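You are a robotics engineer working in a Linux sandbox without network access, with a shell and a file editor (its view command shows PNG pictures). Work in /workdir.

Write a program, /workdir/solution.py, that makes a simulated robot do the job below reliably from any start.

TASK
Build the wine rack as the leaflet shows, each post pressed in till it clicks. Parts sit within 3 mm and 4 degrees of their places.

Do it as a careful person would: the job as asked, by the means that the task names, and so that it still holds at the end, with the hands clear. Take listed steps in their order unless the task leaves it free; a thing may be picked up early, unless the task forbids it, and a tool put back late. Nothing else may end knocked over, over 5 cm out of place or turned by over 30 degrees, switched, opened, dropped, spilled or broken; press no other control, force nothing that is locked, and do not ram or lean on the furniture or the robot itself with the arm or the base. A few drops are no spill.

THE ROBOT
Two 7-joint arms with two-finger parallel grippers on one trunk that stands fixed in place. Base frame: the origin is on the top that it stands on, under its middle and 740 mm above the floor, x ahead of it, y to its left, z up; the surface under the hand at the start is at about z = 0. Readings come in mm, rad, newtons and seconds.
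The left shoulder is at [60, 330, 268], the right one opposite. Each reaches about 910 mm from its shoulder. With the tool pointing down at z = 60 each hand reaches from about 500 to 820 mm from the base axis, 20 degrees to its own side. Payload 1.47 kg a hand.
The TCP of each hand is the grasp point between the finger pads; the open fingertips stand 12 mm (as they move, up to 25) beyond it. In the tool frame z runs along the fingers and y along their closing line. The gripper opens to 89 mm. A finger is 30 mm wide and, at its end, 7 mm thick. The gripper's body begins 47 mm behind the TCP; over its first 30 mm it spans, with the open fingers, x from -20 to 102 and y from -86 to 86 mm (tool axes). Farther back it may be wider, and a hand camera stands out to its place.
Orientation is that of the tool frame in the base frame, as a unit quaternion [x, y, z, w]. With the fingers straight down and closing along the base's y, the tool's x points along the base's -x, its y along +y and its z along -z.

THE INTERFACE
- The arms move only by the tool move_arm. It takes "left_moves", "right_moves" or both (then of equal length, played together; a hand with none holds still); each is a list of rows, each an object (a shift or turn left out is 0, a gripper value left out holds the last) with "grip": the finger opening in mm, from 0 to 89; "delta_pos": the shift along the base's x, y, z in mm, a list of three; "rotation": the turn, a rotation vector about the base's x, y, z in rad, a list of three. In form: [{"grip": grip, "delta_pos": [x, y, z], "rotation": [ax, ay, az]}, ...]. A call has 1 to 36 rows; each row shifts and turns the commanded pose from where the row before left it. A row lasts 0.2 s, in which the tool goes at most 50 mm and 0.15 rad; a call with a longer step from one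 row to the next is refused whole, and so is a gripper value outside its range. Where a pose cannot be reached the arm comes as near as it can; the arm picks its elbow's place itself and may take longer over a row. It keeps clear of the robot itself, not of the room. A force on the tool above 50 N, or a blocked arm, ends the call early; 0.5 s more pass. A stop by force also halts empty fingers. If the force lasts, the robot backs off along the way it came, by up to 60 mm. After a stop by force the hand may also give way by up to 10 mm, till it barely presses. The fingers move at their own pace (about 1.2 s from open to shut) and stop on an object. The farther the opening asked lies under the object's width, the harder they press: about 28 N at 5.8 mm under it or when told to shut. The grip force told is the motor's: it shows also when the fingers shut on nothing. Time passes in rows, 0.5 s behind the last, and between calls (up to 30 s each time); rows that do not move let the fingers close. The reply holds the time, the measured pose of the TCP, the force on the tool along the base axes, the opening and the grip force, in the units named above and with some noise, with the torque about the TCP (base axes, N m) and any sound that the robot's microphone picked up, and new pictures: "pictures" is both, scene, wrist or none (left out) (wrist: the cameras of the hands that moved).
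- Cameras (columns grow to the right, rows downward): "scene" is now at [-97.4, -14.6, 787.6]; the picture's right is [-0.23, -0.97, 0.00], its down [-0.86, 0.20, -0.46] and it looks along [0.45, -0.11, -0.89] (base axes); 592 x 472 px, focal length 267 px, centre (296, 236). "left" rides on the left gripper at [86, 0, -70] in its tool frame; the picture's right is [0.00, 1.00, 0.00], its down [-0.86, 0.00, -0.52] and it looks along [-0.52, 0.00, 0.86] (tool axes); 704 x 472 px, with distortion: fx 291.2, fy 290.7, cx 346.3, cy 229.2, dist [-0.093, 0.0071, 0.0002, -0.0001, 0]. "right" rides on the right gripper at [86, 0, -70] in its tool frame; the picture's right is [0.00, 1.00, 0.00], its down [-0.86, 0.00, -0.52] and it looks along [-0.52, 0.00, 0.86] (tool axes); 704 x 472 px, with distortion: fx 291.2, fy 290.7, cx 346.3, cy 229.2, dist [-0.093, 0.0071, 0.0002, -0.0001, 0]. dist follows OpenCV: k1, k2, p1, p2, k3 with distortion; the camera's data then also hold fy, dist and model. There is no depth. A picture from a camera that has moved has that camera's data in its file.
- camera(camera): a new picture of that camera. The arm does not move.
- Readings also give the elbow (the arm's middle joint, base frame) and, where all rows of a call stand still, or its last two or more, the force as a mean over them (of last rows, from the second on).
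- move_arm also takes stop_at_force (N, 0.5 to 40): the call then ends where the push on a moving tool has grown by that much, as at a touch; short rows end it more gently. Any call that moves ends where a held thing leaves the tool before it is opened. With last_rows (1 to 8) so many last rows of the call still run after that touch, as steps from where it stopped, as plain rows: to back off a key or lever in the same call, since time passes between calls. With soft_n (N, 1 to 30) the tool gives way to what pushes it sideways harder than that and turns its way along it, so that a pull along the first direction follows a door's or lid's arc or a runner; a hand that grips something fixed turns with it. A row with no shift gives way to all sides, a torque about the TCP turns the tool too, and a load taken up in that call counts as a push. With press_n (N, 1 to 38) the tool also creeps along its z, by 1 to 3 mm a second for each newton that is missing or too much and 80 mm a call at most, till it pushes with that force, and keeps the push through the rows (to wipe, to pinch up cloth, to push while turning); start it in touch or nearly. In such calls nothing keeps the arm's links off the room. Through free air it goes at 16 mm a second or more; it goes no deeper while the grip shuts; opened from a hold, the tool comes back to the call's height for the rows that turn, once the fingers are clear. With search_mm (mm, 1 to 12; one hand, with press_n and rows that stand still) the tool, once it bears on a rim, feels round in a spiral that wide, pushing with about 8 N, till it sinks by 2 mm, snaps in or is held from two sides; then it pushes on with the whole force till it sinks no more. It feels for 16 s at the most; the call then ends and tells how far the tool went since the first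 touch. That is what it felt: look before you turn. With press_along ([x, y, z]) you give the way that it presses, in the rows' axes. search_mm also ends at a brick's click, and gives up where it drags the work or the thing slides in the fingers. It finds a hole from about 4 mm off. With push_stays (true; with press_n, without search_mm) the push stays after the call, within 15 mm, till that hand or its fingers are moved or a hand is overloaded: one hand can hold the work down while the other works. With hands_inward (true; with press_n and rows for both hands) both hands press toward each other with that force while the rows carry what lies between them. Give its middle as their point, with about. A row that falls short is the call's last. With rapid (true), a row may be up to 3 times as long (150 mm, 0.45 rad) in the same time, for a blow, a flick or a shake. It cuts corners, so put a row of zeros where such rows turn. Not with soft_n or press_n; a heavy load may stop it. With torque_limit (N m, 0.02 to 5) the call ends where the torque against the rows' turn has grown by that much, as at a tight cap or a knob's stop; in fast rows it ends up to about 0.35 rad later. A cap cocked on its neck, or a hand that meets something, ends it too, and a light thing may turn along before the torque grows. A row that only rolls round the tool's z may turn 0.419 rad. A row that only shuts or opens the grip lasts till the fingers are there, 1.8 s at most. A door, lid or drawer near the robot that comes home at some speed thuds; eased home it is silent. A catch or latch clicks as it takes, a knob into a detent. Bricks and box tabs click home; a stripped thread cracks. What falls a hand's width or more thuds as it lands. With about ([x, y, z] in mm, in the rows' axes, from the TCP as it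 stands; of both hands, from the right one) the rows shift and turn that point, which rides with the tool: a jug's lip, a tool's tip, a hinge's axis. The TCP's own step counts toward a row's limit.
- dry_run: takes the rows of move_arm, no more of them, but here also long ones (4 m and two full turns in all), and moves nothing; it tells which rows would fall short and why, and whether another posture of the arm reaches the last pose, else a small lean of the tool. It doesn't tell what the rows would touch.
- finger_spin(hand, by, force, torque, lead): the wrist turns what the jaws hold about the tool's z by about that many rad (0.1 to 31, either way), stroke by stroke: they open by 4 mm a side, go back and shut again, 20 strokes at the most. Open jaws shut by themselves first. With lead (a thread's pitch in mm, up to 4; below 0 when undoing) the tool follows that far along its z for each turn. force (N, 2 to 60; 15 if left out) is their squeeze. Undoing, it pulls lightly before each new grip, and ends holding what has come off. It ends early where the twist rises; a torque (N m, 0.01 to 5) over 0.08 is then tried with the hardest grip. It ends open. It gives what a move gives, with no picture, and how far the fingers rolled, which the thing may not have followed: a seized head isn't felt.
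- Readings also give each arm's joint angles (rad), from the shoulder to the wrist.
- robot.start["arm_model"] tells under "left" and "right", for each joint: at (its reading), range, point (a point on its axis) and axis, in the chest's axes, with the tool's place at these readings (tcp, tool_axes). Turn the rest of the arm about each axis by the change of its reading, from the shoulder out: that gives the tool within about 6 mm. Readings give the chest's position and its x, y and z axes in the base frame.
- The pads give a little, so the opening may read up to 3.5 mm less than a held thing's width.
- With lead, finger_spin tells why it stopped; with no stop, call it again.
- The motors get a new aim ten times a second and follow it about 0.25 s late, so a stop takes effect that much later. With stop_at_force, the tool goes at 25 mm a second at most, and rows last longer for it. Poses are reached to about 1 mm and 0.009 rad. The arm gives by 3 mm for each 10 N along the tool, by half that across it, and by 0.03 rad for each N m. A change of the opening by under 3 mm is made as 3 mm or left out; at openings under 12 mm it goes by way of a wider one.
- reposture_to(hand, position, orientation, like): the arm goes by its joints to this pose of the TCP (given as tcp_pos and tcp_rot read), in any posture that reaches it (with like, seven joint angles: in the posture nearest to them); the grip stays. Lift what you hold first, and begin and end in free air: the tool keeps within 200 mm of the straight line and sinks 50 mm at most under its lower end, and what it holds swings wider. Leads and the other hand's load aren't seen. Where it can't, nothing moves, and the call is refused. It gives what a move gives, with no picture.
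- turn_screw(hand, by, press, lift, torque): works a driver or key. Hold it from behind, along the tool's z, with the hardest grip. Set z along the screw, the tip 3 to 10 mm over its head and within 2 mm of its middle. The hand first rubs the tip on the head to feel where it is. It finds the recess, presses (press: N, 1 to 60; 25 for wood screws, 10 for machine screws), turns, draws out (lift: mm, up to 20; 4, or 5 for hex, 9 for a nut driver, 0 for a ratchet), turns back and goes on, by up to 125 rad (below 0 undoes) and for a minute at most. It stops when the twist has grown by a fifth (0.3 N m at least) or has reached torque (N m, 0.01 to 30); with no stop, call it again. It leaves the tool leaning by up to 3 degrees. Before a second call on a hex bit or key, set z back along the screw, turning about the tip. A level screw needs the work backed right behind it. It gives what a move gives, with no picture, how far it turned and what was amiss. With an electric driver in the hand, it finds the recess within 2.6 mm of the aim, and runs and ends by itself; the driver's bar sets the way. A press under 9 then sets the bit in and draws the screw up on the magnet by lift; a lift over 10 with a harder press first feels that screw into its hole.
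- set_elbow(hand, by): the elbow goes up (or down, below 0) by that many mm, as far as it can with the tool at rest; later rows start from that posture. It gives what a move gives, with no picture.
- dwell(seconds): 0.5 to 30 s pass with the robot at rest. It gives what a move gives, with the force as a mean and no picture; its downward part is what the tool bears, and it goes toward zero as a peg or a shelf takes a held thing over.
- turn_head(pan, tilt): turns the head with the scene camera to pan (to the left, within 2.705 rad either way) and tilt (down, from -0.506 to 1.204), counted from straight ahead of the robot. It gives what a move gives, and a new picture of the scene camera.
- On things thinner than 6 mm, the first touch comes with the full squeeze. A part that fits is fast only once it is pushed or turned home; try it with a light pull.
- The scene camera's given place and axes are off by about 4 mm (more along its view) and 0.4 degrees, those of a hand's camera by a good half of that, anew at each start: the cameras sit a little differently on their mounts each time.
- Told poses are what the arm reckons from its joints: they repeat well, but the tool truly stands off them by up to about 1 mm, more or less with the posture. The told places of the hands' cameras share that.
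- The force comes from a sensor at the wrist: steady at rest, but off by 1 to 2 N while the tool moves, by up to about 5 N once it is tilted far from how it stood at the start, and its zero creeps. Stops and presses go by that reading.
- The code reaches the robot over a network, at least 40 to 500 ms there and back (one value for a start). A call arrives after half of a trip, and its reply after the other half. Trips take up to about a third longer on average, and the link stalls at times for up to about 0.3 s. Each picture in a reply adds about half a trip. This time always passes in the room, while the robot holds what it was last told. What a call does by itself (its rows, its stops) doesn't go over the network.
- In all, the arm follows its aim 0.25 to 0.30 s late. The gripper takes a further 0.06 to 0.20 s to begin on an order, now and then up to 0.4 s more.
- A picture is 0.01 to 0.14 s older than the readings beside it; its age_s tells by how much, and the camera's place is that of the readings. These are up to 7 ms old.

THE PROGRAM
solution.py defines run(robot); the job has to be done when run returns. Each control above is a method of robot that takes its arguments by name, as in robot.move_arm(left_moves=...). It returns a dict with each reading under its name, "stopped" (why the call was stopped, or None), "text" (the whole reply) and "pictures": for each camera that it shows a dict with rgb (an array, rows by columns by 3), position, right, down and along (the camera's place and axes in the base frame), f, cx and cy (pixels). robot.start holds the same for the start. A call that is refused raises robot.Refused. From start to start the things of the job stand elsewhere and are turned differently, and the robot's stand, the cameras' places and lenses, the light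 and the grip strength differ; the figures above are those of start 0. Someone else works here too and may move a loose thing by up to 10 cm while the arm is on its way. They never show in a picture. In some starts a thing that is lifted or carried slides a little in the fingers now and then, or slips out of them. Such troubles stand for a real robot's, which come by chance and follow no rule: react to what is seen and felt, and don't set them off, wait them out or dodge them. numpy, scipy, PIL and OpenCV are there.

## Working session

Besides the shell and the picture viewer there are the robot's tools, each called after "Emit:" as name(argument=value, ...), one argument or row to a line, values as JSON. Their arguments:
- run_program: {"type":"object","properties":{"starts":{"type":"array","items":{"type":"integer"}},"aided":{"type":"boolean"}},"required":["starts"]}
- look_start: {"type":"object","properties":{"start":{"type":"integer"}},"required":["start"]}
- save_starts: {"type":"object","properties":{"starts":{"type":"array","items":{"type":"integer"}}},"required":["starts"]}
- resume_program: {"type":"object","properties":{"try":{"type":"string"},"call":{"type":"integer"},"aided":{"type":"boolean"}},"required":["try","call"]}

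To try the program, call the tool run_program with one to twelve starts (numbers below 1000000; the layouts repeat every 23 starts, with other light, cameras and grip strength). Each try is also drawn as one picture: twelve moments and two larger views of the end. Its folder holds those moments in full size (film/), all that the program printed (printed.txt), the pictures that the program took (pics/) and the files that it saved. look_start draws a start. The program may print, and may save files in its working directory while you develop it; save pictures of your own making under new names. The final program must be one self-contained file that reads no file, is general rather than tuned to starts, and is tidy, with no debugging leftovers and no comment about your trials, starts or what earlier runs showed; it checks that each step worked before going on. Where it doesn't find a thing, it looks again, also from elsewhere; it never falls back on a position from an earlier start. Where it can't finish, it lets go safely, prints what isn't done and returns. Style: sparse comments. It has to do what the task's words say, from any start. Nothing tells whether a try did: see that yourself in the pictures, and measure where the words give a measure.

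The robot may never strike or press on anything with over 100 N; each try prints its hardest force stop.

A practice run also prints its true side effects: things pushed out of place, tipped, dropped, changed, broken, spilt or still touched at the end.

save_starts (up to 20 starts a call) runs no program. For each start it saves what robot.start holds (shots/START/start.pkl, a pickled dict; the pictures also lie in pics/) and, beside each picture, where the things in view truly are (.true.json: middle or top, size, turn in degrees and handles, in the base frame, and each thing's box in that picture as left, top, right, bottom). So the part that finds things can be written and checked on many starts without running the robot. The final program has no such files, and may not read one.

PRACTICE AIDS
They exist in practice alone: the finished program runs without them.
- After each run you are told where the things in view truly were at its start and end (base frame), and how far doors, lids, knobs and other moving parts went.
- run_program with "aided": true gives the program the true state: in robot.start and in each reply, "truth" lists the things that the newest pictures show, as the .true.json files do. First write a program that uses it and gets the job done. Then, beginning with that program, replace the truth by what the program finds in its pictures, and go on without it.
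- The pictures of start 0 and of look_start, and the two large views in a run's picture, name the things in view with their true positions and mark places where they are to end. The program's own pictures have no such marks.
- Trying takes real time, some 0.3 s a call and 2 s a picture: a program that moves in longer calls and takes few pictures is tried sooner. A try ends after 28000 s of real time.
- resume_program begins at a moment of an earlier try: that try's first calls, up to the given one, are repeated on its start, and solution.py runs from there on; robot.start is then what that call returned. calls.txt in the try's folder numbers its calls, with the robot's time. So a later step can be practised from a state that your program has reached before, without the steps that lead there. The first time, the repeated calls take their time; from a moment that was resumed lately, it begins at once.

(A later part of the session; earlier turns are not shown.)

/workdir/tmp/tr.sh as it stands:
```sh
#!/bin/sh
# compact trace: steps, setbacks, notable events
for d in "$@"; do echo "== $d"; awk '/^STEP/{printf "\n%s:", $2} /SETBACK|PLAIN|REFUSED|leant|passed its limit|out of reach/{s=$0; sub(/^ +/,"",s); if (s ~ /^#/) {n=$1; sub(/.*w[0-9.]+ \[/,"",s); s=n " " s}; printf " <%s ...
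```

```bash
cd /workdir && ls runs | grep 023; sh tmp/tr.sh 023_start110 023_start100 023_start109 023_start93 023_start99 023_start95 023_start104 023_start105; cat runs/023_start110/printed.txt | tail -20
```

```text
023_start100
023_start104
023_start105
023_start109
023_start110
023_start93
023_start95
023_start99
== 023_start110
 | 1: r search | 2: r search rack(-7,-6,-1.0°) | 3: r thumb thumb <PLAIN neck rail> | 4: l | 1: l | 1: l search | 3: l search | 5: l | 6: l | 7: l | 8: l | 9: r | 10: r search | 11: r | 12: r search | 13: r search | 14: r <SETBACK the rack is not where it was> | 14: <REFUSED [ 467.61  110.47  286.29  -90.53   14.82 -178.67] [0.73 0.26 0> <REFUSED [ 467.61  110.47  286.29  -90.53   14.82 -178.67] [0.73 0.26 0> <REFUSED [ 467.61  110.47  286.29  -90.53   14.82 -178.67] [0.73 0.26 0> <REFUSED [ 467.61  110.47  286.29  -90.53   14.82 -178.67] [0.73 0.26 0> <REFUSED [ 550.54  -28.03  284.66  -56.59    6.23 -170.77] [ 0.8   0.22> <REFUSED [ 520.85  -20.51  270.61  -54.57    3.47 -175.6 ] [ 0.74  0.21> <SETBACK the right arm found no free way> | 14: <REFUSED [ 567.58  -29.03  261.83  -36.34    2.46 -171.87] [ 0.86  0.33> <REFUSED [ 546.99 -125.88  237.82  -56.83    2.27  173.36] [ 0.85  0.33> <REFUSED [ 582.88  -59.99  289.92  -64.1     6.   -170.1 ] [ 0.73  0.25> <REFUSED [ 531.61  -50.52  331.47  -27.07   -1.91 -176.65] [ 0.86  0.2 > <REFUSED [527.68 -26.51 240.96 -57.11   5.59 179.45] [ 0.8   0.31 -0.31> <SETBACK the bottle rail slipped out of the right hand> <SETBACK the right arm found no free way> <SETBACK the right arm found no free way> <SETBACK the right arm found no free way> <SETBACK the right arm found no free way> <SETBACK the right arm found no free way>
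== 023_start100
 | 1: l rack(3,1,0.0°) search rack(-3,-2,-0.1°) | 2: l | 3: l | 4: l | 5: l | 6: l | 7: l | 8: l | 9: l | 10: l | 11: l | 12: l | 13: l search | 14: l | 15: l thumb thumb | 16: r thumb thumb
== 023_start109
 | 1: l search | 2: l search | 3: l | 4: l search | 5: l | 6: l | 7: l <SETBACK there is no room for the fingers at the neck rail> | 7: l search | 8: l search | 9: l | 10: l | 11: l | 12: l | 13: l search | 14: r | 15: l thumb thumb | 16: l thumb thumb
== 023_start93
 | 1: r | 2: r <SETBACK the bottle rail slipped out of the right hand> | 2: l <SETBACK the fingers met something at the bottle rail> | 2: r <SETBACK a bottle rail is not where it was> | 2: r | 3: l | 4: l | 5: l | 6: l | 7: l | 8: l | 9: r | 10: r | 11: r | 12: l | 13: l | 14: l search | 15: l search thumb thumb | 16: r thumb thumb
== 023_start99
 | 1: r <SETBACK a neck rail is not where it was> | 1: r | 2: r | 3: l | 4: r | 5: r | 6: r | 7: l | 8: l | 9: l search | 10: l | 11: l | 12: r | 13: l | 14: r | 15: l thumb thumb | 16: r thumb thumb
== 023_start95
 | 1: r | 2: r | 3: l search | 4: l | 5: l search | 6: l thumb | 7: l | 8: l | 9: l | 10: l | 11: r | 12: r | 13: l | 14: l | 15: l search search thumb thumb | 16: r thumb thumb
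== 023_start104
 | 1: r | 2: r | 3: l | 4: l | 5: l | 6: r search | 7: r | 8: l <SETBACK a bottle rail is not where it was> | 8: r | 9: r | 10: r thumb thumb <PLAIN bottle rail> | 11: r | 8: r <SETBACK the bottle rail slipped out of the right hand> | 8: l | 8: r search | 10: l | 12: r | 13: r | 14: r | 15: r thumb thumb | 16: r search thumb thumb
== 023_start105
 | 1: r | 2: r | 3: r thumb thumb <PLAIN neck rail> | 4: l | 1: l | 1: l | 3: l | 5: l | 6: l | 7: l | 8: l | 9: r | 10: r search | 11: r | 12: r search | 13: r | 14: r search | 15: r thumb thumb | 16: l thumb thumb
Not done, as the right arm found no free way. Still to be put in: 1 x bottle rail, 2 x top bar
```

```bash
cd /workdir && cat src/i_build.py
```

```text
from h_plan import *  # DEV


# ---------------------------------------------------------------- building

FEET = {"post": [[0, 0, -POST_BODY / 2]], "top bar": [[-PEG_Y, 0, -2], [PEG_Y, 0, -2]],
        **{kind: [[-PEG_X, 0, -RAIL_HEIGHT / 2], [PEG_X, 0, -RAIL_HEIGHT / 2]] for kind in RAILS}}
HELD_FAST, HELD_LOOSELY = ([0.7, 0.4, 0.15], [0.002, 0.002, 0.003]), ([0.8, 0.4, 5], [0.006, 0.12, 0.006])
ASTRAY = ([5, 0.4, 5], [0.006, 0.12, 0.006])
TOP_TIER = 13
WHOLE_RACK = span((-126, 126), (-81, 81), (0, 265))[None]
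SETTLED = stiffness([1, 1, 0.05], [5e-4, 5e-4, 0.01])


def leaflet_steps():
    """Each part's kind and its pose on the base, in the order of building."""
    steps = []
    for tier in range(3):
        floor = 4 + tier * TIER
        steps += [(kind, frame([0, s * PEG_Y, floor + RAIL_HEIGHT / 2])) for s, kind in zip(SIGNS, RAILS)]
        if tier < 2:
            steps += [("post", frame([e * PEG_X, s * PEG_Y, floor + RAIL_HEIGHT + POST_BODY / 2])) for e in SIGNS for s in SIGNS]
    return steps + [("top bar", frame([e * PEG_X, 0, floor + RAIL_HEIGHT + 2]) @ turn(EZ, np.pi / 2)) for e in SIGNS]


def seated(kind, pose, seat):
    """Whether a part in this pose stands upright with its feet in their seats."""
    feet, seats = apply(pose, FEET[kind]), apply(seat, FEET[kind])
    off = min(feet - seats, feet[::-1] - seats, key=np.linalg.norm)
    return np.linalg.norm(off[:, :2], axis=1).max() < 4 and off[:, 2].max() < 5 and pose[2, 2] > math.cos(0.07)


class Builder(Planner):
    def __init__(self, robot):
        super().__init__(robot)
        self.steps, self.silent_posts = [("base", np.eye(4))] + leaflet_steps(), 0

    def bearers(self, number):
        """For each foot of a step's part: where it belongs on the base, and the step that put in what bears it."""
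        kind, place = self.steps[number]
        return [(foot, next(k for k in reversed(range(number)) if
                            (np.abs(apply(inverse(self.steps[k][1]), foot))[:2] < SHAPES[self.steps[k][0]].half[:2]).all()))
                for foot in apply(place, FEET[kind])]

    def seat(self, number):
        """Where a step's part comes to rest, given how the parts under it stand."""
        base, (kind, place) = self.rack[0].pose, self.steps[number]
        feet = np.array([apply(base, foot) for foot, _ in self.bearers(number)])
        found = np.array([apply(self.rack[k].pose @ inverse(self.steps[k][1]), foot) for foot, k in self.bearers(number)])
        angle = angle_about(EZ, feet[-1] - feet[0], found[-1] - found[0]) if len(feet) > 1 else 0.0
        share = 0.5 if kind in RAILS else 1.0  # a rail has play, so it is drawn toward its proper place
        return twisted(base @ place, share * np.r_[(found - feet).mean(0)[:2], 0, angle * EZ])

    def pick(self, part, hold):
        arm = hold.arm
        self.park(self.other(arm))
        self.grip(arm, hold.opening)
        self.travel(arm, hold.posture)
        grasp, out, start = inverse(part.pose) @ hold.tool, way_out(hold.tool), part.pose
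        above = max(highest(part.solids).max() + 10 - lowest(placed(hold.tool, gripper_solids(hold.opening))).min(), 20)
        for height in (HOVER, above):
            self.reach(arm, shifted(part.pose @ grasp, height * out), within=4)
            self.check_surroundings(part, self.look(arm))
            if np.linalg.norm(part.position - start[:3, 3]) > 25:
                raise Setback(f"the {part.kind} has moved")
        tool = part.pose @ grasp
        if elbow_room(tool[None], closing_hand(hold.grasp.width, hold.opening), self.obstacles(arm, [part]))[0] < 1:
            raise Setback(f"there is no room for the fingers at the {part.kind}")
        if gap_between(arm.aim, shifted(tool, above * out))[0] > 1.5:
            self.reach(arm, shifted(tool, above * out))
        if self.move(arm, tool, 10, stop_at_force=6):
            self.lose(part)
            raise Setback(f"the fingers met something at the {part.kind}")
        if gap_between(arm.pose, tool)[0] > 1.5:
            self.reach(arm, tool)
        self.close_on(arm, part, hold, tool)
        self.move(arm, shifted(tool, 20 * out), 8)
        self.move(arm, shifted(tool, HOVER * out), 25)
        self.see_in_hand(arm, self.look(arm))

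    def close_on(self, arm, part, hold, tool):
        self.grip(arm, 0)
        if not -4 < arm.opening - hold.grasp.width < 3:
            self.grip(arm, hold.opening)
            if not self.other(arm).held:
                self.lose(part)
            raise Setback(f"the fingers missed the {part.kind}")
        shift, spin = step_between(np.eye(4), inverse(tool) @ arm.pose)
        arm.take(part, hold.grasp._replace(pose=hold.grasp.pose @ frame(shift * [1, 0, 1]) @ turn(EY, spin[1])))

    def check_surroundings(self, part, view):
        for other in self.loose():
            close = clearance(other.solids[None], placed(view.tool, span((-40, 40), (-50, 50), (0, 140))[None]), 60)[0] < 60
            if (other is part or close) and not self.confirm(other, [view]):
                self.lose(other)
                raise Setback(f"a {other.kind} is not where it was")

    def see_in_hand(self, arm, view):
        """Finds how the held part sits in the fingers, in case it has slid."""
        part, screens, axes = arm.held, self.screens(arm.held), view.tool[:3, :3]

        def fitted(start, freedom, reach):
            return Fit(part.shape, view.tool @ start @ inverse(arm.grasp.pose), [view], screens, stiffness(*freedom, axes), reach)

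        fast = fitted(np.eye(4), HELD_FAST, (2.0, 1.2, 0.8))
        fits = [fitted(np.eye(4), HELD_LOOSELY, (5.0, 3.0, 1.5, 0.8))]
        if max(fast.support, fits[0].support) < 0.7:
            fits += [fitted(frame([x, 0, z]) @ turn(EY, angle), ASTRAY, (6.0, 3.0, 1.5, 0.8))
                     for x in (0, -10, 10) for z in (-9, 0, 9) for angle in (0, -0.12, 0.12, -0.3, 0.3)]
        slid = max(fits, key=lambda fit: fit.support)
        report("    in hand", show(inverse(view.tool) @ fast.pose @ arm.grasp.pose), fast.support, show(inverse(view.tool) @ slid.pose @ arm.grasp.pose), slid.support, slid.seen)  # DEV
        if slid.support > max(fast.support + 0.08, 0.4):
            report("    SLID")  # DEV
            arm.take(part, arm.grasp._replace(pose=inverse(slid.pose) @ view.tool))
        else:
            arm.take(part, arm.grasp, inverse(view.tool) @ fast.pose)

    def hand_over(self, giver, seat):
        part, taker = giver.held, self.other(giver)
        meeting = self.plan_meeting(giver, part, giver.grasp, seat)
        if not meeting:
            raise Setback(f"the {part.kind} can't be passed to the other hand")
        give, take = meeting
        self.travel(giver, give.posture)
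        self.reach(giver, give.tool, within=4)
        self.see_in_hand(giver, self.look(giver))
        self.grip(taker, take.opening)
        self.travel(taker, take.posture)
        tool = part.pose @ take.grasp.pose
        self.reach(taker, tool @ frame(-50 * EZ), within=2)
        if self.move(taker, tool, 10, stop_at_force=6):
            raise Setback("the hands met")
        self.close_on(taker, part, take, tool)
        giver.held = None
        self.grip(giver, give.opening)
        self.move(giver, giver.aim @ frame(-70 * EZ), 20)
        self.park(giver)
        self.see_in_hand(taker, self.look(taker))

    def take_aim(self, arm, number):
        """Looks at the held part and at what is to bear it."""
        view = self.look(arm)
        self.see_in_hand(arm, view)
        if not self.follow_rack([view]):
            self.rack_in_doubt = True
            raise Setback("the rack is not where it was")
        for k in {k for _, k in self.bearers(number)} - {0}:
            bearer = self.rack[k]
            fit = Fit(bearer.shape, bearer.pose, [view], self.screens(bearer), SETTLED, (2.0, 1.0))
            report("    bearer", k, fit.pose[:3, 3] - bearer.position, fit.support, fit.seen)  # DEV
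            if fit.seen > 25 and fit.support > LIKELY:
                bearer.pose = fit.pose

    def put_in(self, hold, number):
        """Lowers the held part into its seat and lets go."""
        arm, part = hold.arm, hold.arm.held
        twist = inverse(self.seat(number)) @ hold.tool @ inverse(arm.grasp.pose)

        def tool(height):
            return shifted(self.seat(number) @ twist @ inverse(arm.in_hand), height * EZ)

        def height():
            return arm.pose[2, 3] - tool(0)[2, 3]

        def note(word):  # DEV
            report("    " + word, show(inverse(tool(0)) @ arm.pose), arm.force, self.sounds, self.text[:1] if "since" in str(self.text) else "")  # DEV

        self.travel(arm, hold.posture)
        for above in (60, PEG_LENGTH + 9):
            self.reach(arm, tool(above), within=4)
            self.take_aim(arm, number)
        self.reach(arm, tool(PEG_LENGTH + 3))
        self.move(arm, tool(-14), 3, stop_at_force=12)
        note("down")  # DEV
        for _ in FEET[part.kind]:  # a search may find one foot's hole only
            if 3.5 < height() < PEG_LENGTH + 3:
                self.rows(arm, [{}] * 3, press_n=14, search_mm=3, press_along=[0, 0, -1])
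                note("search")  # DEV
        if not -10 < height() < 6:
            arm.shun(hold.posture)
            raise Setback(f"the {part.kind} didn't go in")
        if part.kind not in RAILS:
            self.bear_down(arm, (20, 26))
            note("pressed")  # DEV
        part.pose = self.seat(number)
        self.let_go(arm, hold.opening)

    def bear_down(self, arm, forces):
        """Pushes straight down from a touch, with each of these forces in turn till something clicks."""
        touch, asked = arm.pose, 0.0
        for force in forces:
            if not self.clicked():
                asked += force - (arm.force[2] if asked else 0)
                self.move(arm, twisted(touch, arm.give(-asked * EZ)), 2)
                report("      bear", force, asked, np.concatenate(step_between(touch, arm.pose)), arm.force, self.sounds)  # DEV
        if asked:
            self.move(arm, arm.pose, 10)

    def let_go(self, arm, opening):
        arm.held = None
        self.grip(arm, opening)
        self.move(arm, shifted(arm.pose, 90 * way_out(arm.pose)), 30)

    def set_down(self, arm):
        """Puts what the hand holds on a free spot of the table."""
        part, (low, high) = arm.held, self.table[:, 1]
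        axes = [frame(spot, rot) for spot in lattice(np.arange(220, 520, 45), np.arange(low + 140, high - 140, 45), [0])
                for rot in attitudes(8, (0, 90) if part.kind == "post" else (0,))]
        poses = np.array([pose for axis in axes for pose in resting_poses(part.kind, axis)])
        poses = poses[(poses @ arm.grasp.pose)[:, 2, 2] < -0.4]
        room = clearance(placed(poses, part.shape.solids), np.concatenate([self.solids(), self.scenery]), 60)
        merit = room - np.linalg.norm(poses[:, :3, 3] - part.position, axis=1) / 30
        holds = ((self.hold(arm, part.kind, poses[k], arm.grasp), merit[k]) for k in np.argsort(-merit)[:min(120, (room > 8).sum())])
        holds = list(itertools.islice((pair for pair in holds if pair[0]), 20))
        if not holds:
            raise Setback(f"there is no place to put the {part.kind} down")
        hold, _ = min(holds, key=lambda pair: pair[0].cost - pair[1] / 12)
        self.travel(arm, hold.posture)
        self.reach(arm, shifted(hold.tool, 15 * EZ), within=3)
        self.move(arm, shifted(hold.tool, -20 * EZ), 3, stop_at_force=4)
        part.prior = LOOSE
        self.let_go(arm, hold.opening)

    def press_on(self, part, foot, forces):
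        """Presses with shut fingertips on the top of the part, over one of its feet."""
        spot = frame([foot[0], foot[1], part.shape.half[2]])
        for pitch in (0, 0.25, -0.25):
            grasp = Grasp(turn(EY, pitch) @ DOWNWARD @ frame(-fingertip(0) * EZ), 0, 0)
            holds = [self.hold(arm, "post", part.pose @ spot, grasp, [part]) for arm in self.arms]
            hold = min(filter(None, holds), key=lambda hold: hold.cost + 5 * hold.arm.is_parked(), default=None)
            if hold:
                break
        else:
            raise Setback(f"the top of the {part.kind} is out of reach")
        arm = hold.arm
        self.park(self.other(arm))
        self.travel(arm, hold.posture)
        self.grip(arm, 0)
        self.reach(arm, shifted(hold.tool, 18 * EZ))
        touched = self.move(arm, shifted(hold.tool, -10 * EZ), 3, stop_at_force=4)
        report("    thumb", show(inverse(hold.tool) @ arm.pose), arm.force, self.sounds)  # DEV
        if touched:
            self.bear_down(arm, forces)
        self.move(arm, shifted(hold.tool, 70 * EZ), 30)
        self.grip(arm, 44)
        if not touched:
            self.lose(part)
            raise Setback(f"the {part.kind} is not where it was put")

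    def sits(self, part, number):
        """Looks whether the part is in its seat, from more sides if one look leaves a doubt."""
        views = [self.look(min(self.arms, key=Arm.is_parked))]
        for last in (False, True):
            self.follow_rack(views)
            seat, screens = self.seat(number), self.screens(part)
            snug = Fit(part.shape, seat, views, screens, SETTLED, (2.0, 1.0))
            free = Fit(part.shape, seat, views, screens, stiffness(4, 0.05))
            report("    sits", show(inverse(self.rack[0].pose @ self.steps[number][1]) @ free.pose), free.support, snug.support, free.seen)  # DEV
            if snug.support > max(free.support - 0.05, CERTAIN) or free.support > CERTAIN and seated(part.kind, free.pose, seat):
                part.pose = snug.pose
                return True
            views += [] if last else self.views_round(seat[:3, 3])
        return False

    def fetch(self, kind, parts, seat):
        choice = self.plan_fetch(parts, seat)
        if not choice:
            raise Setback(f"no {kind} can be reached")
        part, hold = choice
        report("  pick", hold.arm.name, show(part.pose), "grasp", show(hold.grasp.pose @ DOWNWARD), hold.opening, hold.cost)  # DEV
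        self.grudges.update({part: 1, (part, hold.arm): 0.5, (part, hold.arm, id(hold.grasp)): 1.5})
        self.sounds = []
        self.pick(part, hold)
        return hold.arm

    def bring(self, parts, number):
        """Gets one of these parts into the step's seat, going on with the one in hand if there is one."""
        kind = self.steps[number][0]
        arm = self.busy_arm() or self.fetch(kind, parts, self.seat(number))
        part, hold = arm.held, self.seat_hold(arm, kind, self.seat(number), arm.grasp)
        if not hold:
            self.hand_over(arm, self.seat(number))
            arm = self.other(arm)
            hold = self.seat_hold(arm, kind, self.seat(number), arm.grasp)
        if not hold:
            raise Setback(f"the {kind} can't be seated as it is held")
        self.park(self.other(arm))
        self.put_in(hold, number)
        if not (kind == "post" and self.clicked() or self.sits(part, number)):
            self.lose(part)
            raise Setback(f"the {kind} doesn't sit")
        return part

    def clicked(self):
        return "snap" in self.sounds

    def add(self, number):
        kind = self.steps[number][0]
        parts = [part for part in self.loose() if part.kind == kind and self.suits(part, number)]
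        there = [part for part in parts if seated(kind, part.pose, self.seat(number))]
        part = there[0] if there else self.bring(parts, number)
        if kind == "top bar":
            for foot in FEET[kind]:
                self.press_on(part, foot, (20,))
        if kind != "post" or self.fasten(part, number):
            self.rack[number] = part

    def fasten(self, post, number):
        """Presses a post till it clicks; False if its rail proves to be the one without catches."""
        rail = self.rack[self.bearers(number)[0][1]]
        for _ in range(2):
            if not self.clicked():
                self.press_on(post, FEET["post"][0], (26, 34, 39, 43))
        if self.clicked():
            rail.catches = True
        elif rail.catches or any(other.kind == rail.kind and other.catches is False for other in self.parts):
            self.silent_posts += 1
        else:
            report("PLAIN", rail.kind)  # DEV
            rail.catches = False
        return rail.catches is not False

    def suits(self, part, number):
        return part.catches is not False or number >= TOP_TIER

    def next_step(self):
        """The first step still to do, passing over the posts of a rail that has to come off again."""
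        return next(number for number in range(1, len(self.steps)) if number not in self.rack
                    and all(k in self.rack and self.suits(self.rack[k], k) for _, k in self.bearers(number)))

    def advance(self):
        """Takes the next step. A rail in which no post clicks is rid of its post, put aside and kept for the top."""
        self.search()
        if not self.rack:
            raise Setback("the base is not to be seen")
        for arm in self.arms:
            arm.rest_turn = REST_TURNS[arm.hub_room(REST_TURNS, placed(self.rack[0].pose, WHOLE_RACK)).argmax()]
        for number, part in list(self.rack.items()):
            load = np.concatenate([NO_SOLIDS] + [other.solids for other in self.loose()])
            if not self.suits(part, number) and not self.busy_arm() and clearance(part.solids[None], load)[0] > 3:
                del self.rack[number]
        number = self.next_step()
        report("STEP", number, self.steps[number][0], "call", CALLS[0])  # DEV
        spares = [part for part in self.loose() if self.on_rack(part) and not self.suits(part, number)]
        arm = self.busy_arm()
        if arm and not self.suits(arm.held, number):
            self.set_down(arm)
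        elif spares and not arm:
            self.set_down(self.fetch(spares[0].kind, spares[:1], spares[0].pose))
        else:
            self.add(number)

    def withdraw(self):
        for arm in self.arms:
            if arm.pose[2, 3] < 340:
                self.move(arm, shifted(arm.pose, min(80, 380 - arm.pose[2, 3]) * way_out(arm.pose)), 25)

    def persist(self, action, attempts=8):
        """Tries an action till it works; a part that keeps failing is put down to be taken afresh."""
        for attempt in range(attempts):
            try:
                if attempt:
                    self.withdraw()
                if attempt in (3, 6) and self.busy_arm():
                    self.set_down(self.busy_arm())
                action()
                return None
            except (Setback, self.robot.Refused) as setback:
                report("SETBACK", setback)  # DEV
                trouble = setback
        return trouble

    def clear_away(self):
        for arm in self.arms:
            if arm.held:
                self.set_down(arm)
        for arm in sorted(self.arms, key=Arm.is_parked):
            self.park(arm)

    def build(self):
        trouble = self.persist(self.survey, attempts=3)
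        while not trouble and len(self.rack) < len(self.steps):
            trouble = self.persist(self.advance)
        if trouble:
            left = collections.Counter(kind for number, (kind, _) in enumerate(self.steps) if number and number not in self.rack)
            print(f"Not done, as {trouble}. Still to be put in:", ", ".join(f"{n} x {kind}" for kind, n in left.items()))
            self.withdraw()
        if self.persist(self.clear_away, attempts=3):
            print("Not done: the hands could not be taken back to their rest.")
        elif self.silent_posts:
            print(f"Not done: {self.silent_posts} of the posts stand in their holes but did not click.")
        elif not trouble:
            print("The wine rack is built.")


def run(robot):
    Builder(robot).build()
```

```bash
cd /workdir && grep -n "STEP 13" runs/023_start110/trace.txt; awk '/^STEP 13/{f=1} f' runs/023_start110/trace.txt | cut -c1-260 | head -150
```

```text
580:STEP 13 neck rail call 391
STEP 13 neck rail call 391
  pick right [265.34  34.95  17.56   0.05  -0.08  -0.31] grasp [ 0.  0. 13.  0. -0.  0.] 44.0 2.45
   #392 t=618/784 right 1 rows [0 0 0] 44.0  -> [397.3, -69.2, 290.7] F[-0.6, -0.2, 0.5] w43.6 
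   #393 t=620/785 right rep dq 0.01  -> [397.5, -68.6, 371.3] F[-0.4, 0.0, 0.4] w43.6 
   #394 t=622/786 right rep dq 0.11  -> [265.1, 35.8, 140.4] F[-0.2, -0.1, 0.3] w43.6 
   #395 t=622/787 right 1 rows [ 0.1 -0.1  0.1]   -> [265.6, 35.8, 140.5] F[-0.4, -0.1, 0.6] w43.6 
    confirm neck rail [265.36  35.08  18.78   0.16  -0.21  -0.04] [0.02 0.14 1.22] 0.9 0.9 172.5
   #397 t=624/789 right 3 rows [ -0.1  -0.4 -69.9]   -> [265.5, 35.7, 70.8] F[-0.2, -0.2, 0.4] w43.6 
    confirm neck rail [265.79  35.55  19.18   0.17  -0.36   0.12] [0.43 0.46 0.4 ] 0.9 0.9 153.0
   #399 t=627/791 right 4 rows [  0.4   0.1 -38.5]  {'stop_at_force': 6} -> [265.8, 34.9, 32.0] F[-0.7, 0.1, 0.3] w43.6 
   #400 t=628/792 right 1 rows [0 0 0] 0.0  -> [265.9, 35.0, 32.3] F[-0.5, -0.8, 1.3] w22.1 
   #401 t=630/793 right 3 rows [-0.   0.2 20. ]   -> [265.9, 35.5, 52.3] F[-0.5, -0.1, -0.9] w22.1 
   #402 t=632/795 right 4 rows [-0.   0.5 90. ]   -> [266.0, 35.5, 143.1] F[-0.2, 0.1, -0.8] w22.1 
    in hand [-0.03 -0.17  0.07 -0.12 -0.04 -0.  ] 0.79 [-0.18 -0.15  0.24 -0.15 -0.12  0.02] 0.8 68.0
   #404 t=633/798 right rep dq 0.01  -> [265.2, 36.1, 223.2] F[-0.5, 0.1, -0.5] w22.1 
   #405 t=635/800 right rep dq 0.01  -> [295.0, -202.7, 447.7] F[-0.6, -0.1, -0.7] w22.1 
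   #406 t=636/801 right rep dq 0.02  -> [294.7, -202.6, 367.5] F[-0.3, -0.1, -0.5] w22.1 
   #407 t=638/802 right 2 rows [ -0.1  -0.1 -49.9]   -> [295.0, -203.1, 317.5] F[-0.4, 0.0, -0.5] w22.1 
    in hand [-0.04 -0.2   0.07 -0.1  -0.03 -0.  ] 0.74 [-0.23 -0.18  0.29 -0.13 -0.12 -0.02] 0.76 68.0
    rack [ 0.45 -0.3  -0.51] 0.16 0.75 694.5
    bearer 9 [0. 0. 0.] 0.0 0
    bearer 11 [0. 0. 0.] 0.0 0
   #409 t=639/805 right 2 rows [  0.5  -0.2 -37.4]   -> [295.3, -202.8, 280.0] F[-0.6, 0.0, -0.7] w22.1 
    in hand [-0.03 -0.2   0.05 -0.1  -0.03 -0.  ] 0.75 [-0.14 -0.17  0.18 -0.13 -0.11  0.01] 0.76 68.0
    rack [-0.21  0.08  0.05] -0.01 0.75 659.5
    bearer 9 [0. 0. 0.] 0.0 0
    bearer 11 [0. 0. 0.] 0.0 0
   #411 t=640/808 right 1 rows [-0.3  0.  -5.9]   -> [294.3, -202.5, 274.4] F[-0.5, -0.1, -0.6] w22.1 
   #412 t=642/811 right 11 rows [  0.1  -0.1 -31. ]  {'stop_at_force': 12} -> [294.8, -202.1, 271.4] F[-1.2, -0.6, 0.7] w22.1 ["stopped in row 5 (right hand): the force on the tool changed by as much as was asked; the commanded pose now lies on the row's line,
    down [ -0.08  -0.82 -14.12  -0.21   0.44   0.11] [-1.2 -0.6  0.7] [] 
   #413 t=646/819 right 3 rows [0 0 0]  {'press_n': 14, 'search_mm': 3, 'press_along': [0, 0, -1]} -> [295.2, -203.0, 258.1] F[-0.2, -0.3, 0.9] w22.1 ['the right tool went since the first touch: [0.3, 0.1, -12.9]', 'stopped in row 3 (right hand): it sank and b
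    search [ 0.34  0.09 -0.82 -0.09  0.1   0.  ] [-0.2 -0.3  0.9] [] ['the right tool went since the first touch: [0.3, 0.1, -12.9]']
   #414 t=647/821 right 1 rows [0 0 0] 44.0  -> [295.2, -203.0, 258.0] F[-0.4, 0.0, 0.6] w44.6 
   #415 t=648/822 right 3 rows [ 0.  -0.  89.9]   -> [294.8, -203.1, 348.3] F[-0.5, -0.2, 0.4] w44.6 
    rack [ 0.03 -0.03 -0.05] 0.01 0.75 712.5
    sits [-0.79 -0.33  0.74 -0.15 -0.16 -0.05] 0.87 0.85 169.5
STEP 14 bottle rail call 416
  pick right [ 145.39 -460.21   17.98    7.23   -0.      0.  ] grasp [-25.     0.    17.15   0.   -30.     0.  ] 44.0 2.83
   #417 t=652/827 right 1 rows [0 0 0] 44.0  -> [294.9, -203.0, 348.0] F[-0.4, -0.1, 0.3] w44.6 
   #418 t=654/829 right rep dq 0.01  -> [169.8, -457.3, 145.4] F[0.0, -0.2, -0.1] w44.6 
   #419 t=655/829 right 1 rows [ 0.1  0.1 -0.1]   -> [170.1, -457.1, 145.1] F[0.1, -0.2, 0.0] w44.6 
    confirm bottle rail [ 145.06 -459.92   17.98    7.15   -0.      0.  ] [-0.33  0.29 -0.  ] 0.88 0.88 153.0
   #421 t=656/832 right 3 rows [ -0.3   0.3 -71.1]   -> [169.5, -456.6, 73.9] F[-0.4, -0.1, 0.0] w44.6 
    confirm bottle rail [ 144.66 -460.01   17.97    7.14   -0.01    0.  ] [-0.4  -0.08 -0.01] 0.85 0.85 163.5
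   #423 t=659/834 right 4 rows [ -0.3  -0.1 -38.9]  {'stop_at_force': 6} -> [169.8, -456.7, 34.8] F[-0.2, -0.4, 0.2] w44.6 
   #424 t=661/836 right 1 rows [0 0 0] 0.0  -> [169.7, -456.7, 34.9] F[-0.1, -0.6, -0.1] w22.1 
   #425 t=662/837 right 3 rows [-0.1 -0.  20.1]   -> [169.2, -456.5, 55.3] F[-0.2, -0.3, -1.5] w22.1 
   #426 t=664/840 right 4 rows [ 0.  -0.1 90. ]   -> [169.3, -456.6, 145.9] F[0.1, -0.5, -0.5] w22.1 
    in hand [ 0.13 -0.45 -0.57 -0.23  0.21 -0.06] 0.64 [ 0.08 -0.41 -0.75 -0.22  0.12 -0.15] 0.67 87.0
   #428 t=666/844 right rep dq 0.01  -> [169.8, -456.2, 306.2] F[-0.1, -0.5, -1.2] w22.1 
   #429 t=669/848 right rep dq 0.01  -> [265.3, -73.2, 371.0] F[-0.6, -0.2, 0.0] w22.1 
   #430 t=670/850 right 3 rows [  0.6   0.3 -50.4]   -> [266.9, -73.3, 320.7] F[-0.6, -0.1, 0.0] w22.1 
    in hand [-0.42 -0.07 -0.09 -0.06  0.08 -0.03] 0.3 [ 0.19  0.14 -9.05  0.1   6.76  0.07] 0.75 2.0
    SLID
    rack [ 0.05 -0.97  0.13] -0.19 1.0 6.0
    bearer 10 [0. 0. 0.] 0.0 0
    bearer 12 [0. 0. 0.] 0.0 0
   #432 t=673/854 right 2 rows [  5.   -0.4 -43.7]   -> [271.3, -73.0, 277.7] F[0.3, 0.3, 3.5] w22.1 
    in hand [ 0.05  0.01 -0.    0.   -0.    0.  ] 0.07 [-2.19 -0.13 -0.56 -0.19 15.54 -0.05] 0.67 23.5
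    SLID
    rack [ 0.83 -0.2   0.85] -0.04 0.41 369.0
SETBACK the rack is not where it was
   #434 t=675/862 right 4 rows [-0.1  0.6 80.7]   -> [271.2, -73.3, 357.3] F[-0.8, 0.1, 0.3] w22.1 
   #435 t=677/864 right rep dq 0.01  -> [271.4, -72.7, 438.3] F[-0.8, -0.3, 0.0] w22.1 
   #436 t=679/867 right rep dq 0.00  -> [449.4, -320.5, 372.7] F[-0.3, 0.0, -0.3] w22.1 
   #437 t=681/869 right rep dq 0.04  -> [356.9, -648.2, 352.0] F[-0.8, 0.3, -0.6] w22.1 
   #438 t=683/872 left 1 rows [0 0 0] 89.0  -> [357.7, 648.2, 352.2] F[-0.5, 0.1, 0.2] w88.8 
   #439 t=686/876 left rep dq 0.05  -> [517.6, 242.1, 394.8] F[-0.5, 0.1, 0.5] w88.8 
   #440 t=688/878 left rep dq 0.07  -> [250.8, -135.8, 391.3] F[-0.2, 0.5, 0.1] w88.8 
   #442 t=691/883 left rep dq 0.02  -> [276.9, -175.2, 392.2] F[-0.1, -0.1, 0.3] w88.8 
   #444 t=694/887 left rep dq 0.04  -> [331.1, -153.9, 391.5] F[-0.5, 0.5, 0.6] w88.8 
   #446 t=697/892 left rep dq 0.05  -> [309.4, -99.2, 391.9] F[-0.3, -0.3, 0.5] w88.8 
    rack [ 0.39 -0.22 -0.22] -0.07 0.78 4358.5
STEP 14 bottle rail call 447
   #448 t=703/902 right rep dq 0.11  -> [536.2, -337.4, 301.2] F[-0.6, 0.1, -0.4] w22.1 
   REFUSED [ 467.61  110.47  286.29  -90.53   14.82 -178.67] [0.73 0.26 0.04 1.61 0.18 1.08 2.28] [ 0.69  0.06 -0.76  1.77  0.1   1.39 -0.15] it found no way there; nothing moved
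   REFUSED [ 467.61  110.47  286.29  -90.53   14.82 -178.67] [0.73 0.26 0.04 1.61 0.18 1.08 2.28] [ 0.69  0.06 -0.76  1.77  0.1   1.39 -0.15] it found no way there; nothing moved
   #449 t=705/905 right rep dq 0.03  -> [580.9, -320.3, 251.4] F[-0.4, 0.1, -0.5] w22.1 
   REFUSED [ 467.61  110.47  286.29  -90.53   14.82 -178.67] [0.73 0.26 0.04 1.61 0.18 1.08 2.28] [ 0.6   0.17 -0.61  1.8   0.08  1.18  0.13] it found no way there; nothing moved
   #450 t=708/908 right rep dq 0.08  -> [539.8, -176.4, 283.5] F[-0.2, 0.1, -0.6] w22.1 
   REFUSED [ 467.61  110.47  286.29  -90.53   14.82 -178.67] [0.73 0.26 0.04 1.61 0.18 1.08 2.28] [ 0.75  0.13 -0.47  1.74  0.06  1.32  0.42] it found no way there; nothing moved
   REFUSED [ 550.54  -28.03  284.66  -56.59    6.23 -170.77] [ 0.8   0.22 -0.33  1.66  0.22  1.13  1.4 ] [ 0.75  0.13 -0.47  1.74  0.06  1.32  0.42] it found no way there; nothing moved
   REFUSED [ 520.85  -20.51  270.61  -54.57    3.47 -175.6 ] [ 0.74  0.21 -0.2   1.68  0.11  1.18  1.47] [ 0.75  0.13 -0.47  1.74  0.06  1.32  0.42] it found no way there; nothing moved
SETBACK the right arm found no free way
   #451 t=711/912 right 4 rows [-0.   0.6 79.9]   -> [540.6, -175.6, 363.3] F[-0.6, 0.0, -0.3] w22.1 
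STEP 14 bottle rail call 451
   REFUSED [ 567.58  -29.03  261.83  -36.34    2.46 -171.87] [ 0.86  0.33 -0.43  1.58  0.26  1.16  1.  ] [ 0.72  0.15 -0.46  1.48  0.07  1.56  0.42] it found no way there; nothing moved
   REFUSED [ 546.99 -125.88  237.82  -56.83    2.27  173.36] [ 0.85  0.33 -0.54  1.62  0.18  1.36  1.26] [ 0.72  0.15 -0.46  1.48  0.07  1.56  0.42] it found no way there; nothing moved
   REFUSED [ 582.88  -59.99  289.92  -64.1     6.   -170.1 ] [ 0.73  0.25 -0.34  1.61  0.21  1.13  1.46] [ 0.72  0.15 -0.46  1.48  0.07  1.56  0.42] it found no way there; nothing moved
   REFUSED [ 531.61  -50.52  331.47  -27.07   -1.91 -176.65] [ 0.86  0.2  -0.38  1.53  0.08  1.36  0.95] [ 0.72  0.15 -0.46  1.48  0.07  1.56  0.42] it found no way there; nothing moved
   REFUSED [527.68 -26.51 240.96 -57.11   5.59 179.45] [ 0.8   0.31 -0.31  1.62  0.2   1.25  1.43] [ 0.72  0.15 -0.46  1.48  0.07  1.56  0.42] it found no way there; nothing moved
   #452 t=715/917 right rep dq 0.05  -> [606.2, -151.8, 366.8] F[-0.6, 0.1, 0.5] w0.0 ['heard: thud', 'stopped (right hand): the held thing left the tool; the commanded pose is now the measured one']
SETBACK the bottle rail slipped out of the right hand
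   #453 t=717/919 left rep dq 0.08  -> [519.2, 275.5, 394.6] F[-0.5, 0.4, -0.1] w88.8 
   #454 t=718/920 left rep dq 0.04  -> [357.0, 648.0, 351.9] F[-0.6, -0.1, -0.1] w88.8 
   #455 t=721/921 right 1 rows [0 0 0] 89.0  -> [605.9, -152.1, 366.4] F[-0.4, 0.1, 0.5] w88.8 
   #456 t=723/923 right rep dq 0.02  -> [419.2, -94.9, 345.9] F[-0.7, 0.0, 0.5] w88.8 
   #457 t=726/924 right rep dq 0.01  -> [250.4, -119.4, 279.0] F[-0.4, 0.1, 0.8] w88.8 
   #459 t=729/927 right rep dq 0.02  -> [284.0, -143.4, 336.1] F[-0.3, 0.0, 0.4] w88.8 
   #460 t=732/929 right rep dq 0.01  -> [309.8, -175.9, 392.1] F[-0.2, -0.1, 0.5] w88.8 
   #462 t=734/932 right rep dq 0.03  -> [331.4, -154.2, 391.7] F[-0.5, 0.1, 0.7] w88.8 
   #464 t=737/935 right rep dq 0.01  -> [312.1, -94.4, 278.6] F[0.0, -0.2, 0.5] w88.8 
    rack [-0.31  0.21  0.63] 0.07 0.76 4368.5
   identify bottle rail [ 310.56  -87.49   81.8  -179.66    4.27    0.15] [296.1  -79.6   68.99 175.85  14.01  85.33] [0.36 0.4  0.3  0.19 0.37 0.35 0.41 0.31 0.41 0.38 0.34 0.28] [0.52 0.39 0.48] 3 0.75
   identify bottle rail [317.34 -77.15 165.17   0.55   0.1    1.57] [300.06 -74.33  18.     1.79  -0.     0.  ] [0.39 0.33 0.41 0.44 0.2  0.22 0.21 0.19 0.19 0.19 0.23 0.19] [0.58 0.6  0.48] 4 0.58
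   identify bottle rail [311.77 -58.46  79.12   1.78  -5.27  -0.88] [ 298.72  -56.73   82.45    1.29   -0.67 -171.12] [0.29 0.35 0.27 0.43 0.33 0.34 0.29 0.32 0.4  0.35 0.3  0.25] [0.33 0.33 0.47] 4 0.7
   identify bottle rail [ 309.05  -96.53  111.63 -179.07    3.86   -1.66] [ 288.62  -94.41  103.31 -179.67    2.36 -171.33] [0.19 0.25 0.27 0.38 0.31 0.27 0.31 0.22 0.34 0.31 0.23 0.21] [0.33 0.34 0.39] 4 0.46
   #466 t=747/950 right 1 rows [0 0 0] 89.0  -> [312.5, -94.1, 278.9] F[0.1, 0.1, 0.7] w88.8 
   #467 t=750/952 right rep dq 0.02  -> [560.2, -127.8, 278.6] F[-0.6, 0.3, 0.9] w88.8 
   #469 t=754/955 right rep dq 0.04  -> [593.5, -160.2, 278.9] F[-0.6, 0.2, 0.7] w88.8 
   #470 t=756/956 right rep dq 0.01  -> [622.2, -190.1, 279.2] F[-0.6, 0.2, 0.7] w88.8 
   #472 t=758/959 right rep dq 0.02  -> [641.8, -162.5, 391.7] F[-0.3, 0.3, 0.6] w88.8 
   #474 t=762/961 right rep dq 0.01  -> [621.6, -102.2, 278.8] F[0.2, 0.2, 0.6] w88.8 
    rack [-0.08 -0.06 -0.43] 0.01 0.74 2864.5
    confirm top bar [552.6   29.55  15.79  36.14  -0.26  -0.5 ] [-0.56  0.86  0.42] 0.75 0.75 498.5
   identify bottle rail [731.86 -90.91  18.02 -39.69  14.37   2.59] [ 746.68 -101.83   18.    -37.38    0.     -0.  ] [0.28 0.2  0.23 0.2  0.22 0.22 0.2  0.17 0.25 0.2  0.19 0.2 ] [0.23 0.29 0.31] 4 0.73
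   identify bottle rail [ 476.89 -123.36  277.    168.54   23.6    -1.2 ] [ 472.56 -122.02  272.77  168.96   22.47  124.84] [0.09 0.09 0.09 0.06 0.3  0.27 0.23 0.33 0.24 0.26 0.29 0.26] [0.29 0.29 0.34] 3 0.03
   identify bottle rail [ 770.09 -127.16   34.58  -36.48   12.6     0.81] [ 761.91 -113.44   18.    -37.43   -0.     -0.  ] [0.28 0.29 0.25 0.22 0.22 0.22 0.23 0.21 0.23 0.21 0.23 0.2 ] [0.28 0.37 0.33] 4 0.76
   identify bottle rail [ 433.38 -114.62   25.77   90.15   -0.86    2.19] [ 435.84  -96.05   18.     90.2     0.   -180.  ] [0.2  0.27 0.2  0.17 0.3  0.24 0.23 0.19 0.27 0.33 0.34 0.22] [0.23 0.21 0.29] 4 0.14
   #476 t=772/976 right rep dq 0.06  -> [356.4, -650.0, 351.9] F[-0.9, -0.7, 1.0] w88.8 
   #477 t=774/977 left 1 rows [0 0 0] 89.0  -> [357.8, 648.8, 351.8] F[-0.3, 0.1, 0.4] w88.8 
   #478 t=777/979 left rep dq 0.02  -> [329.6, 88.2, 307.5] F[-0.4, 0.4, 0.3] w88.8 
   #480 t=779/981 left rep dq 0.09  -> [178.1, 110.0, 307.3] F[-0.1, 0.1, 0.1] w88.8 
   #482 t=782/984 left rep dq 0.02  -> [423.7, 200.2, 299.3] F[-0.2, -0.2, 0.3] w88.8 
   #484 t=784/986 left rep dq 0.01  -> [388.8, 516.8, 299.8] F[0.0, 0.7, 0.5] w88.8 
   #486 t=786/988 left rep dq 0.02  -> [300.0, 608.0, 302.4] F[0.2, 0.2, 0.4] w88.8 
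   #488 t=790/992 left rep dq 0.04  -> [73.7, 600.3, 304.6] F[0.1, 0.6, 0.7] w88.8 
   #490 t=792/994 left rep dq 0.01  -> [398.2, 511.6, 349.6] F[0.1, 0.2, -0.5] w88.8 
   #491 t=794/995 left rep dq 0.01  -> [480.5, 57.9, 306.9] F[0.4, 0.5, -0.3] w88.8 
   #493 t=796/998 left rep dq 0.01  -> [399.5, 401.9, 307.4] F[-0.1, 1.1, 0.0] w88.8 
   #495 t=800/1001 left rep dq 0.01  -> [361.8, 482.3, 301.3] F[-0.3, 0.2, -0.2] w88.8 
   #496 t=804/1004 left rep dq 0.02  -> [311.4, 559.9, 308.1] F[-0.1, 0.1, -0.1] w88.8 
   #498 t=807/1006 left rep dq 0.01  -> [133.2, 605.3, 358.9] F[-0.1, 0.3, 0.2] w88.8 
   #499 t=809/1008 left rep dq 0.07  -> [-0.2, 558.0, 387.5] F[0.2, 0.6, -0.2] w88.8 
   #500 t=811/1009 left rep dq 0.07  -> [-0.2, 558.9, 306.8] F[-0.3, 0.4, 0.3] w88.8 
   #502 t=813/1011 left rep dq 0.07  -> [-0.6, 559.1, 450.1] F[-0.7, 0.5, 0.2] w88.8 
   #503 t=816/1013 left rep dq 0.06  -> [357.8, 648.7, 352.2] F[-0.4, 0.4, -0.1] w88.8 
   #504 t=817/1014 right 1 rows [0 0 0] 89.0  -> [357.5, -648.6, 351.6] F[-0.6, 0.1, 0.4] w88.8 
   #505 t=820/1016 right rep dq 0.04  -> [458.6, -345.1, 329.0] F[-0.2, 0.1, 0.6] w88.8 
   #506 t=823/1017 right rep dq 0.03  -> [330.1, -88.2, 307.7] F[0.6, 0.0, 1.0] w88.8 
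   #508 t=825/1020 right rep dq 0.09  -> [178.2, -110.4, 307.8] F[0.0, -0.1, 1.1] w88.8 
   #510 t=828/1023 right rep dq 0.01  -> [423.5, -200.2, 299.5] F[-0.5, 0.3, 1.2] w88.8 
   #512 t=830/1025 right rep dq 0.02  -> [388.8, -517.3, 299.8] F[-0.2, 0.2, 1.3] w88.8 
   #514 t=832/1027 right rep dq 0.04  -> [299.8, -608.4, 301.7] F[1.3, 0.4, 0.9] w88.8 
SETBACK the right arm found no free way
   #516 t=838/1035 right 4 rows [ 0.  -0.2 78.1]   -> [300.6, -608.7, 380.1] F[1.1, 0.3, 0.9] w88.8 
   #517 t=840/1037 right rep dq 0.06  -> [358.0, -648.5, 352.1] F[-1.0, 0.1, 0.8] w88.8 
   #518 t=841/1037 left 1 rows [0 0 0] 89.0  -> [357.6, 648.8, 351.7] F[-0.4, 0.3, 0.0] w88.8 
   #519 t=844/1039 left rep dq 0.01  -> [458.4, 345.2, 332.9] F[-0.3, 0.7, -0.5] w88.8 
   #520 t=846/1040 left rep dq 0.05  -> [329.9, 87.9, 308.0] F[-0.3, -0.1, 0.6] w88.8 
```

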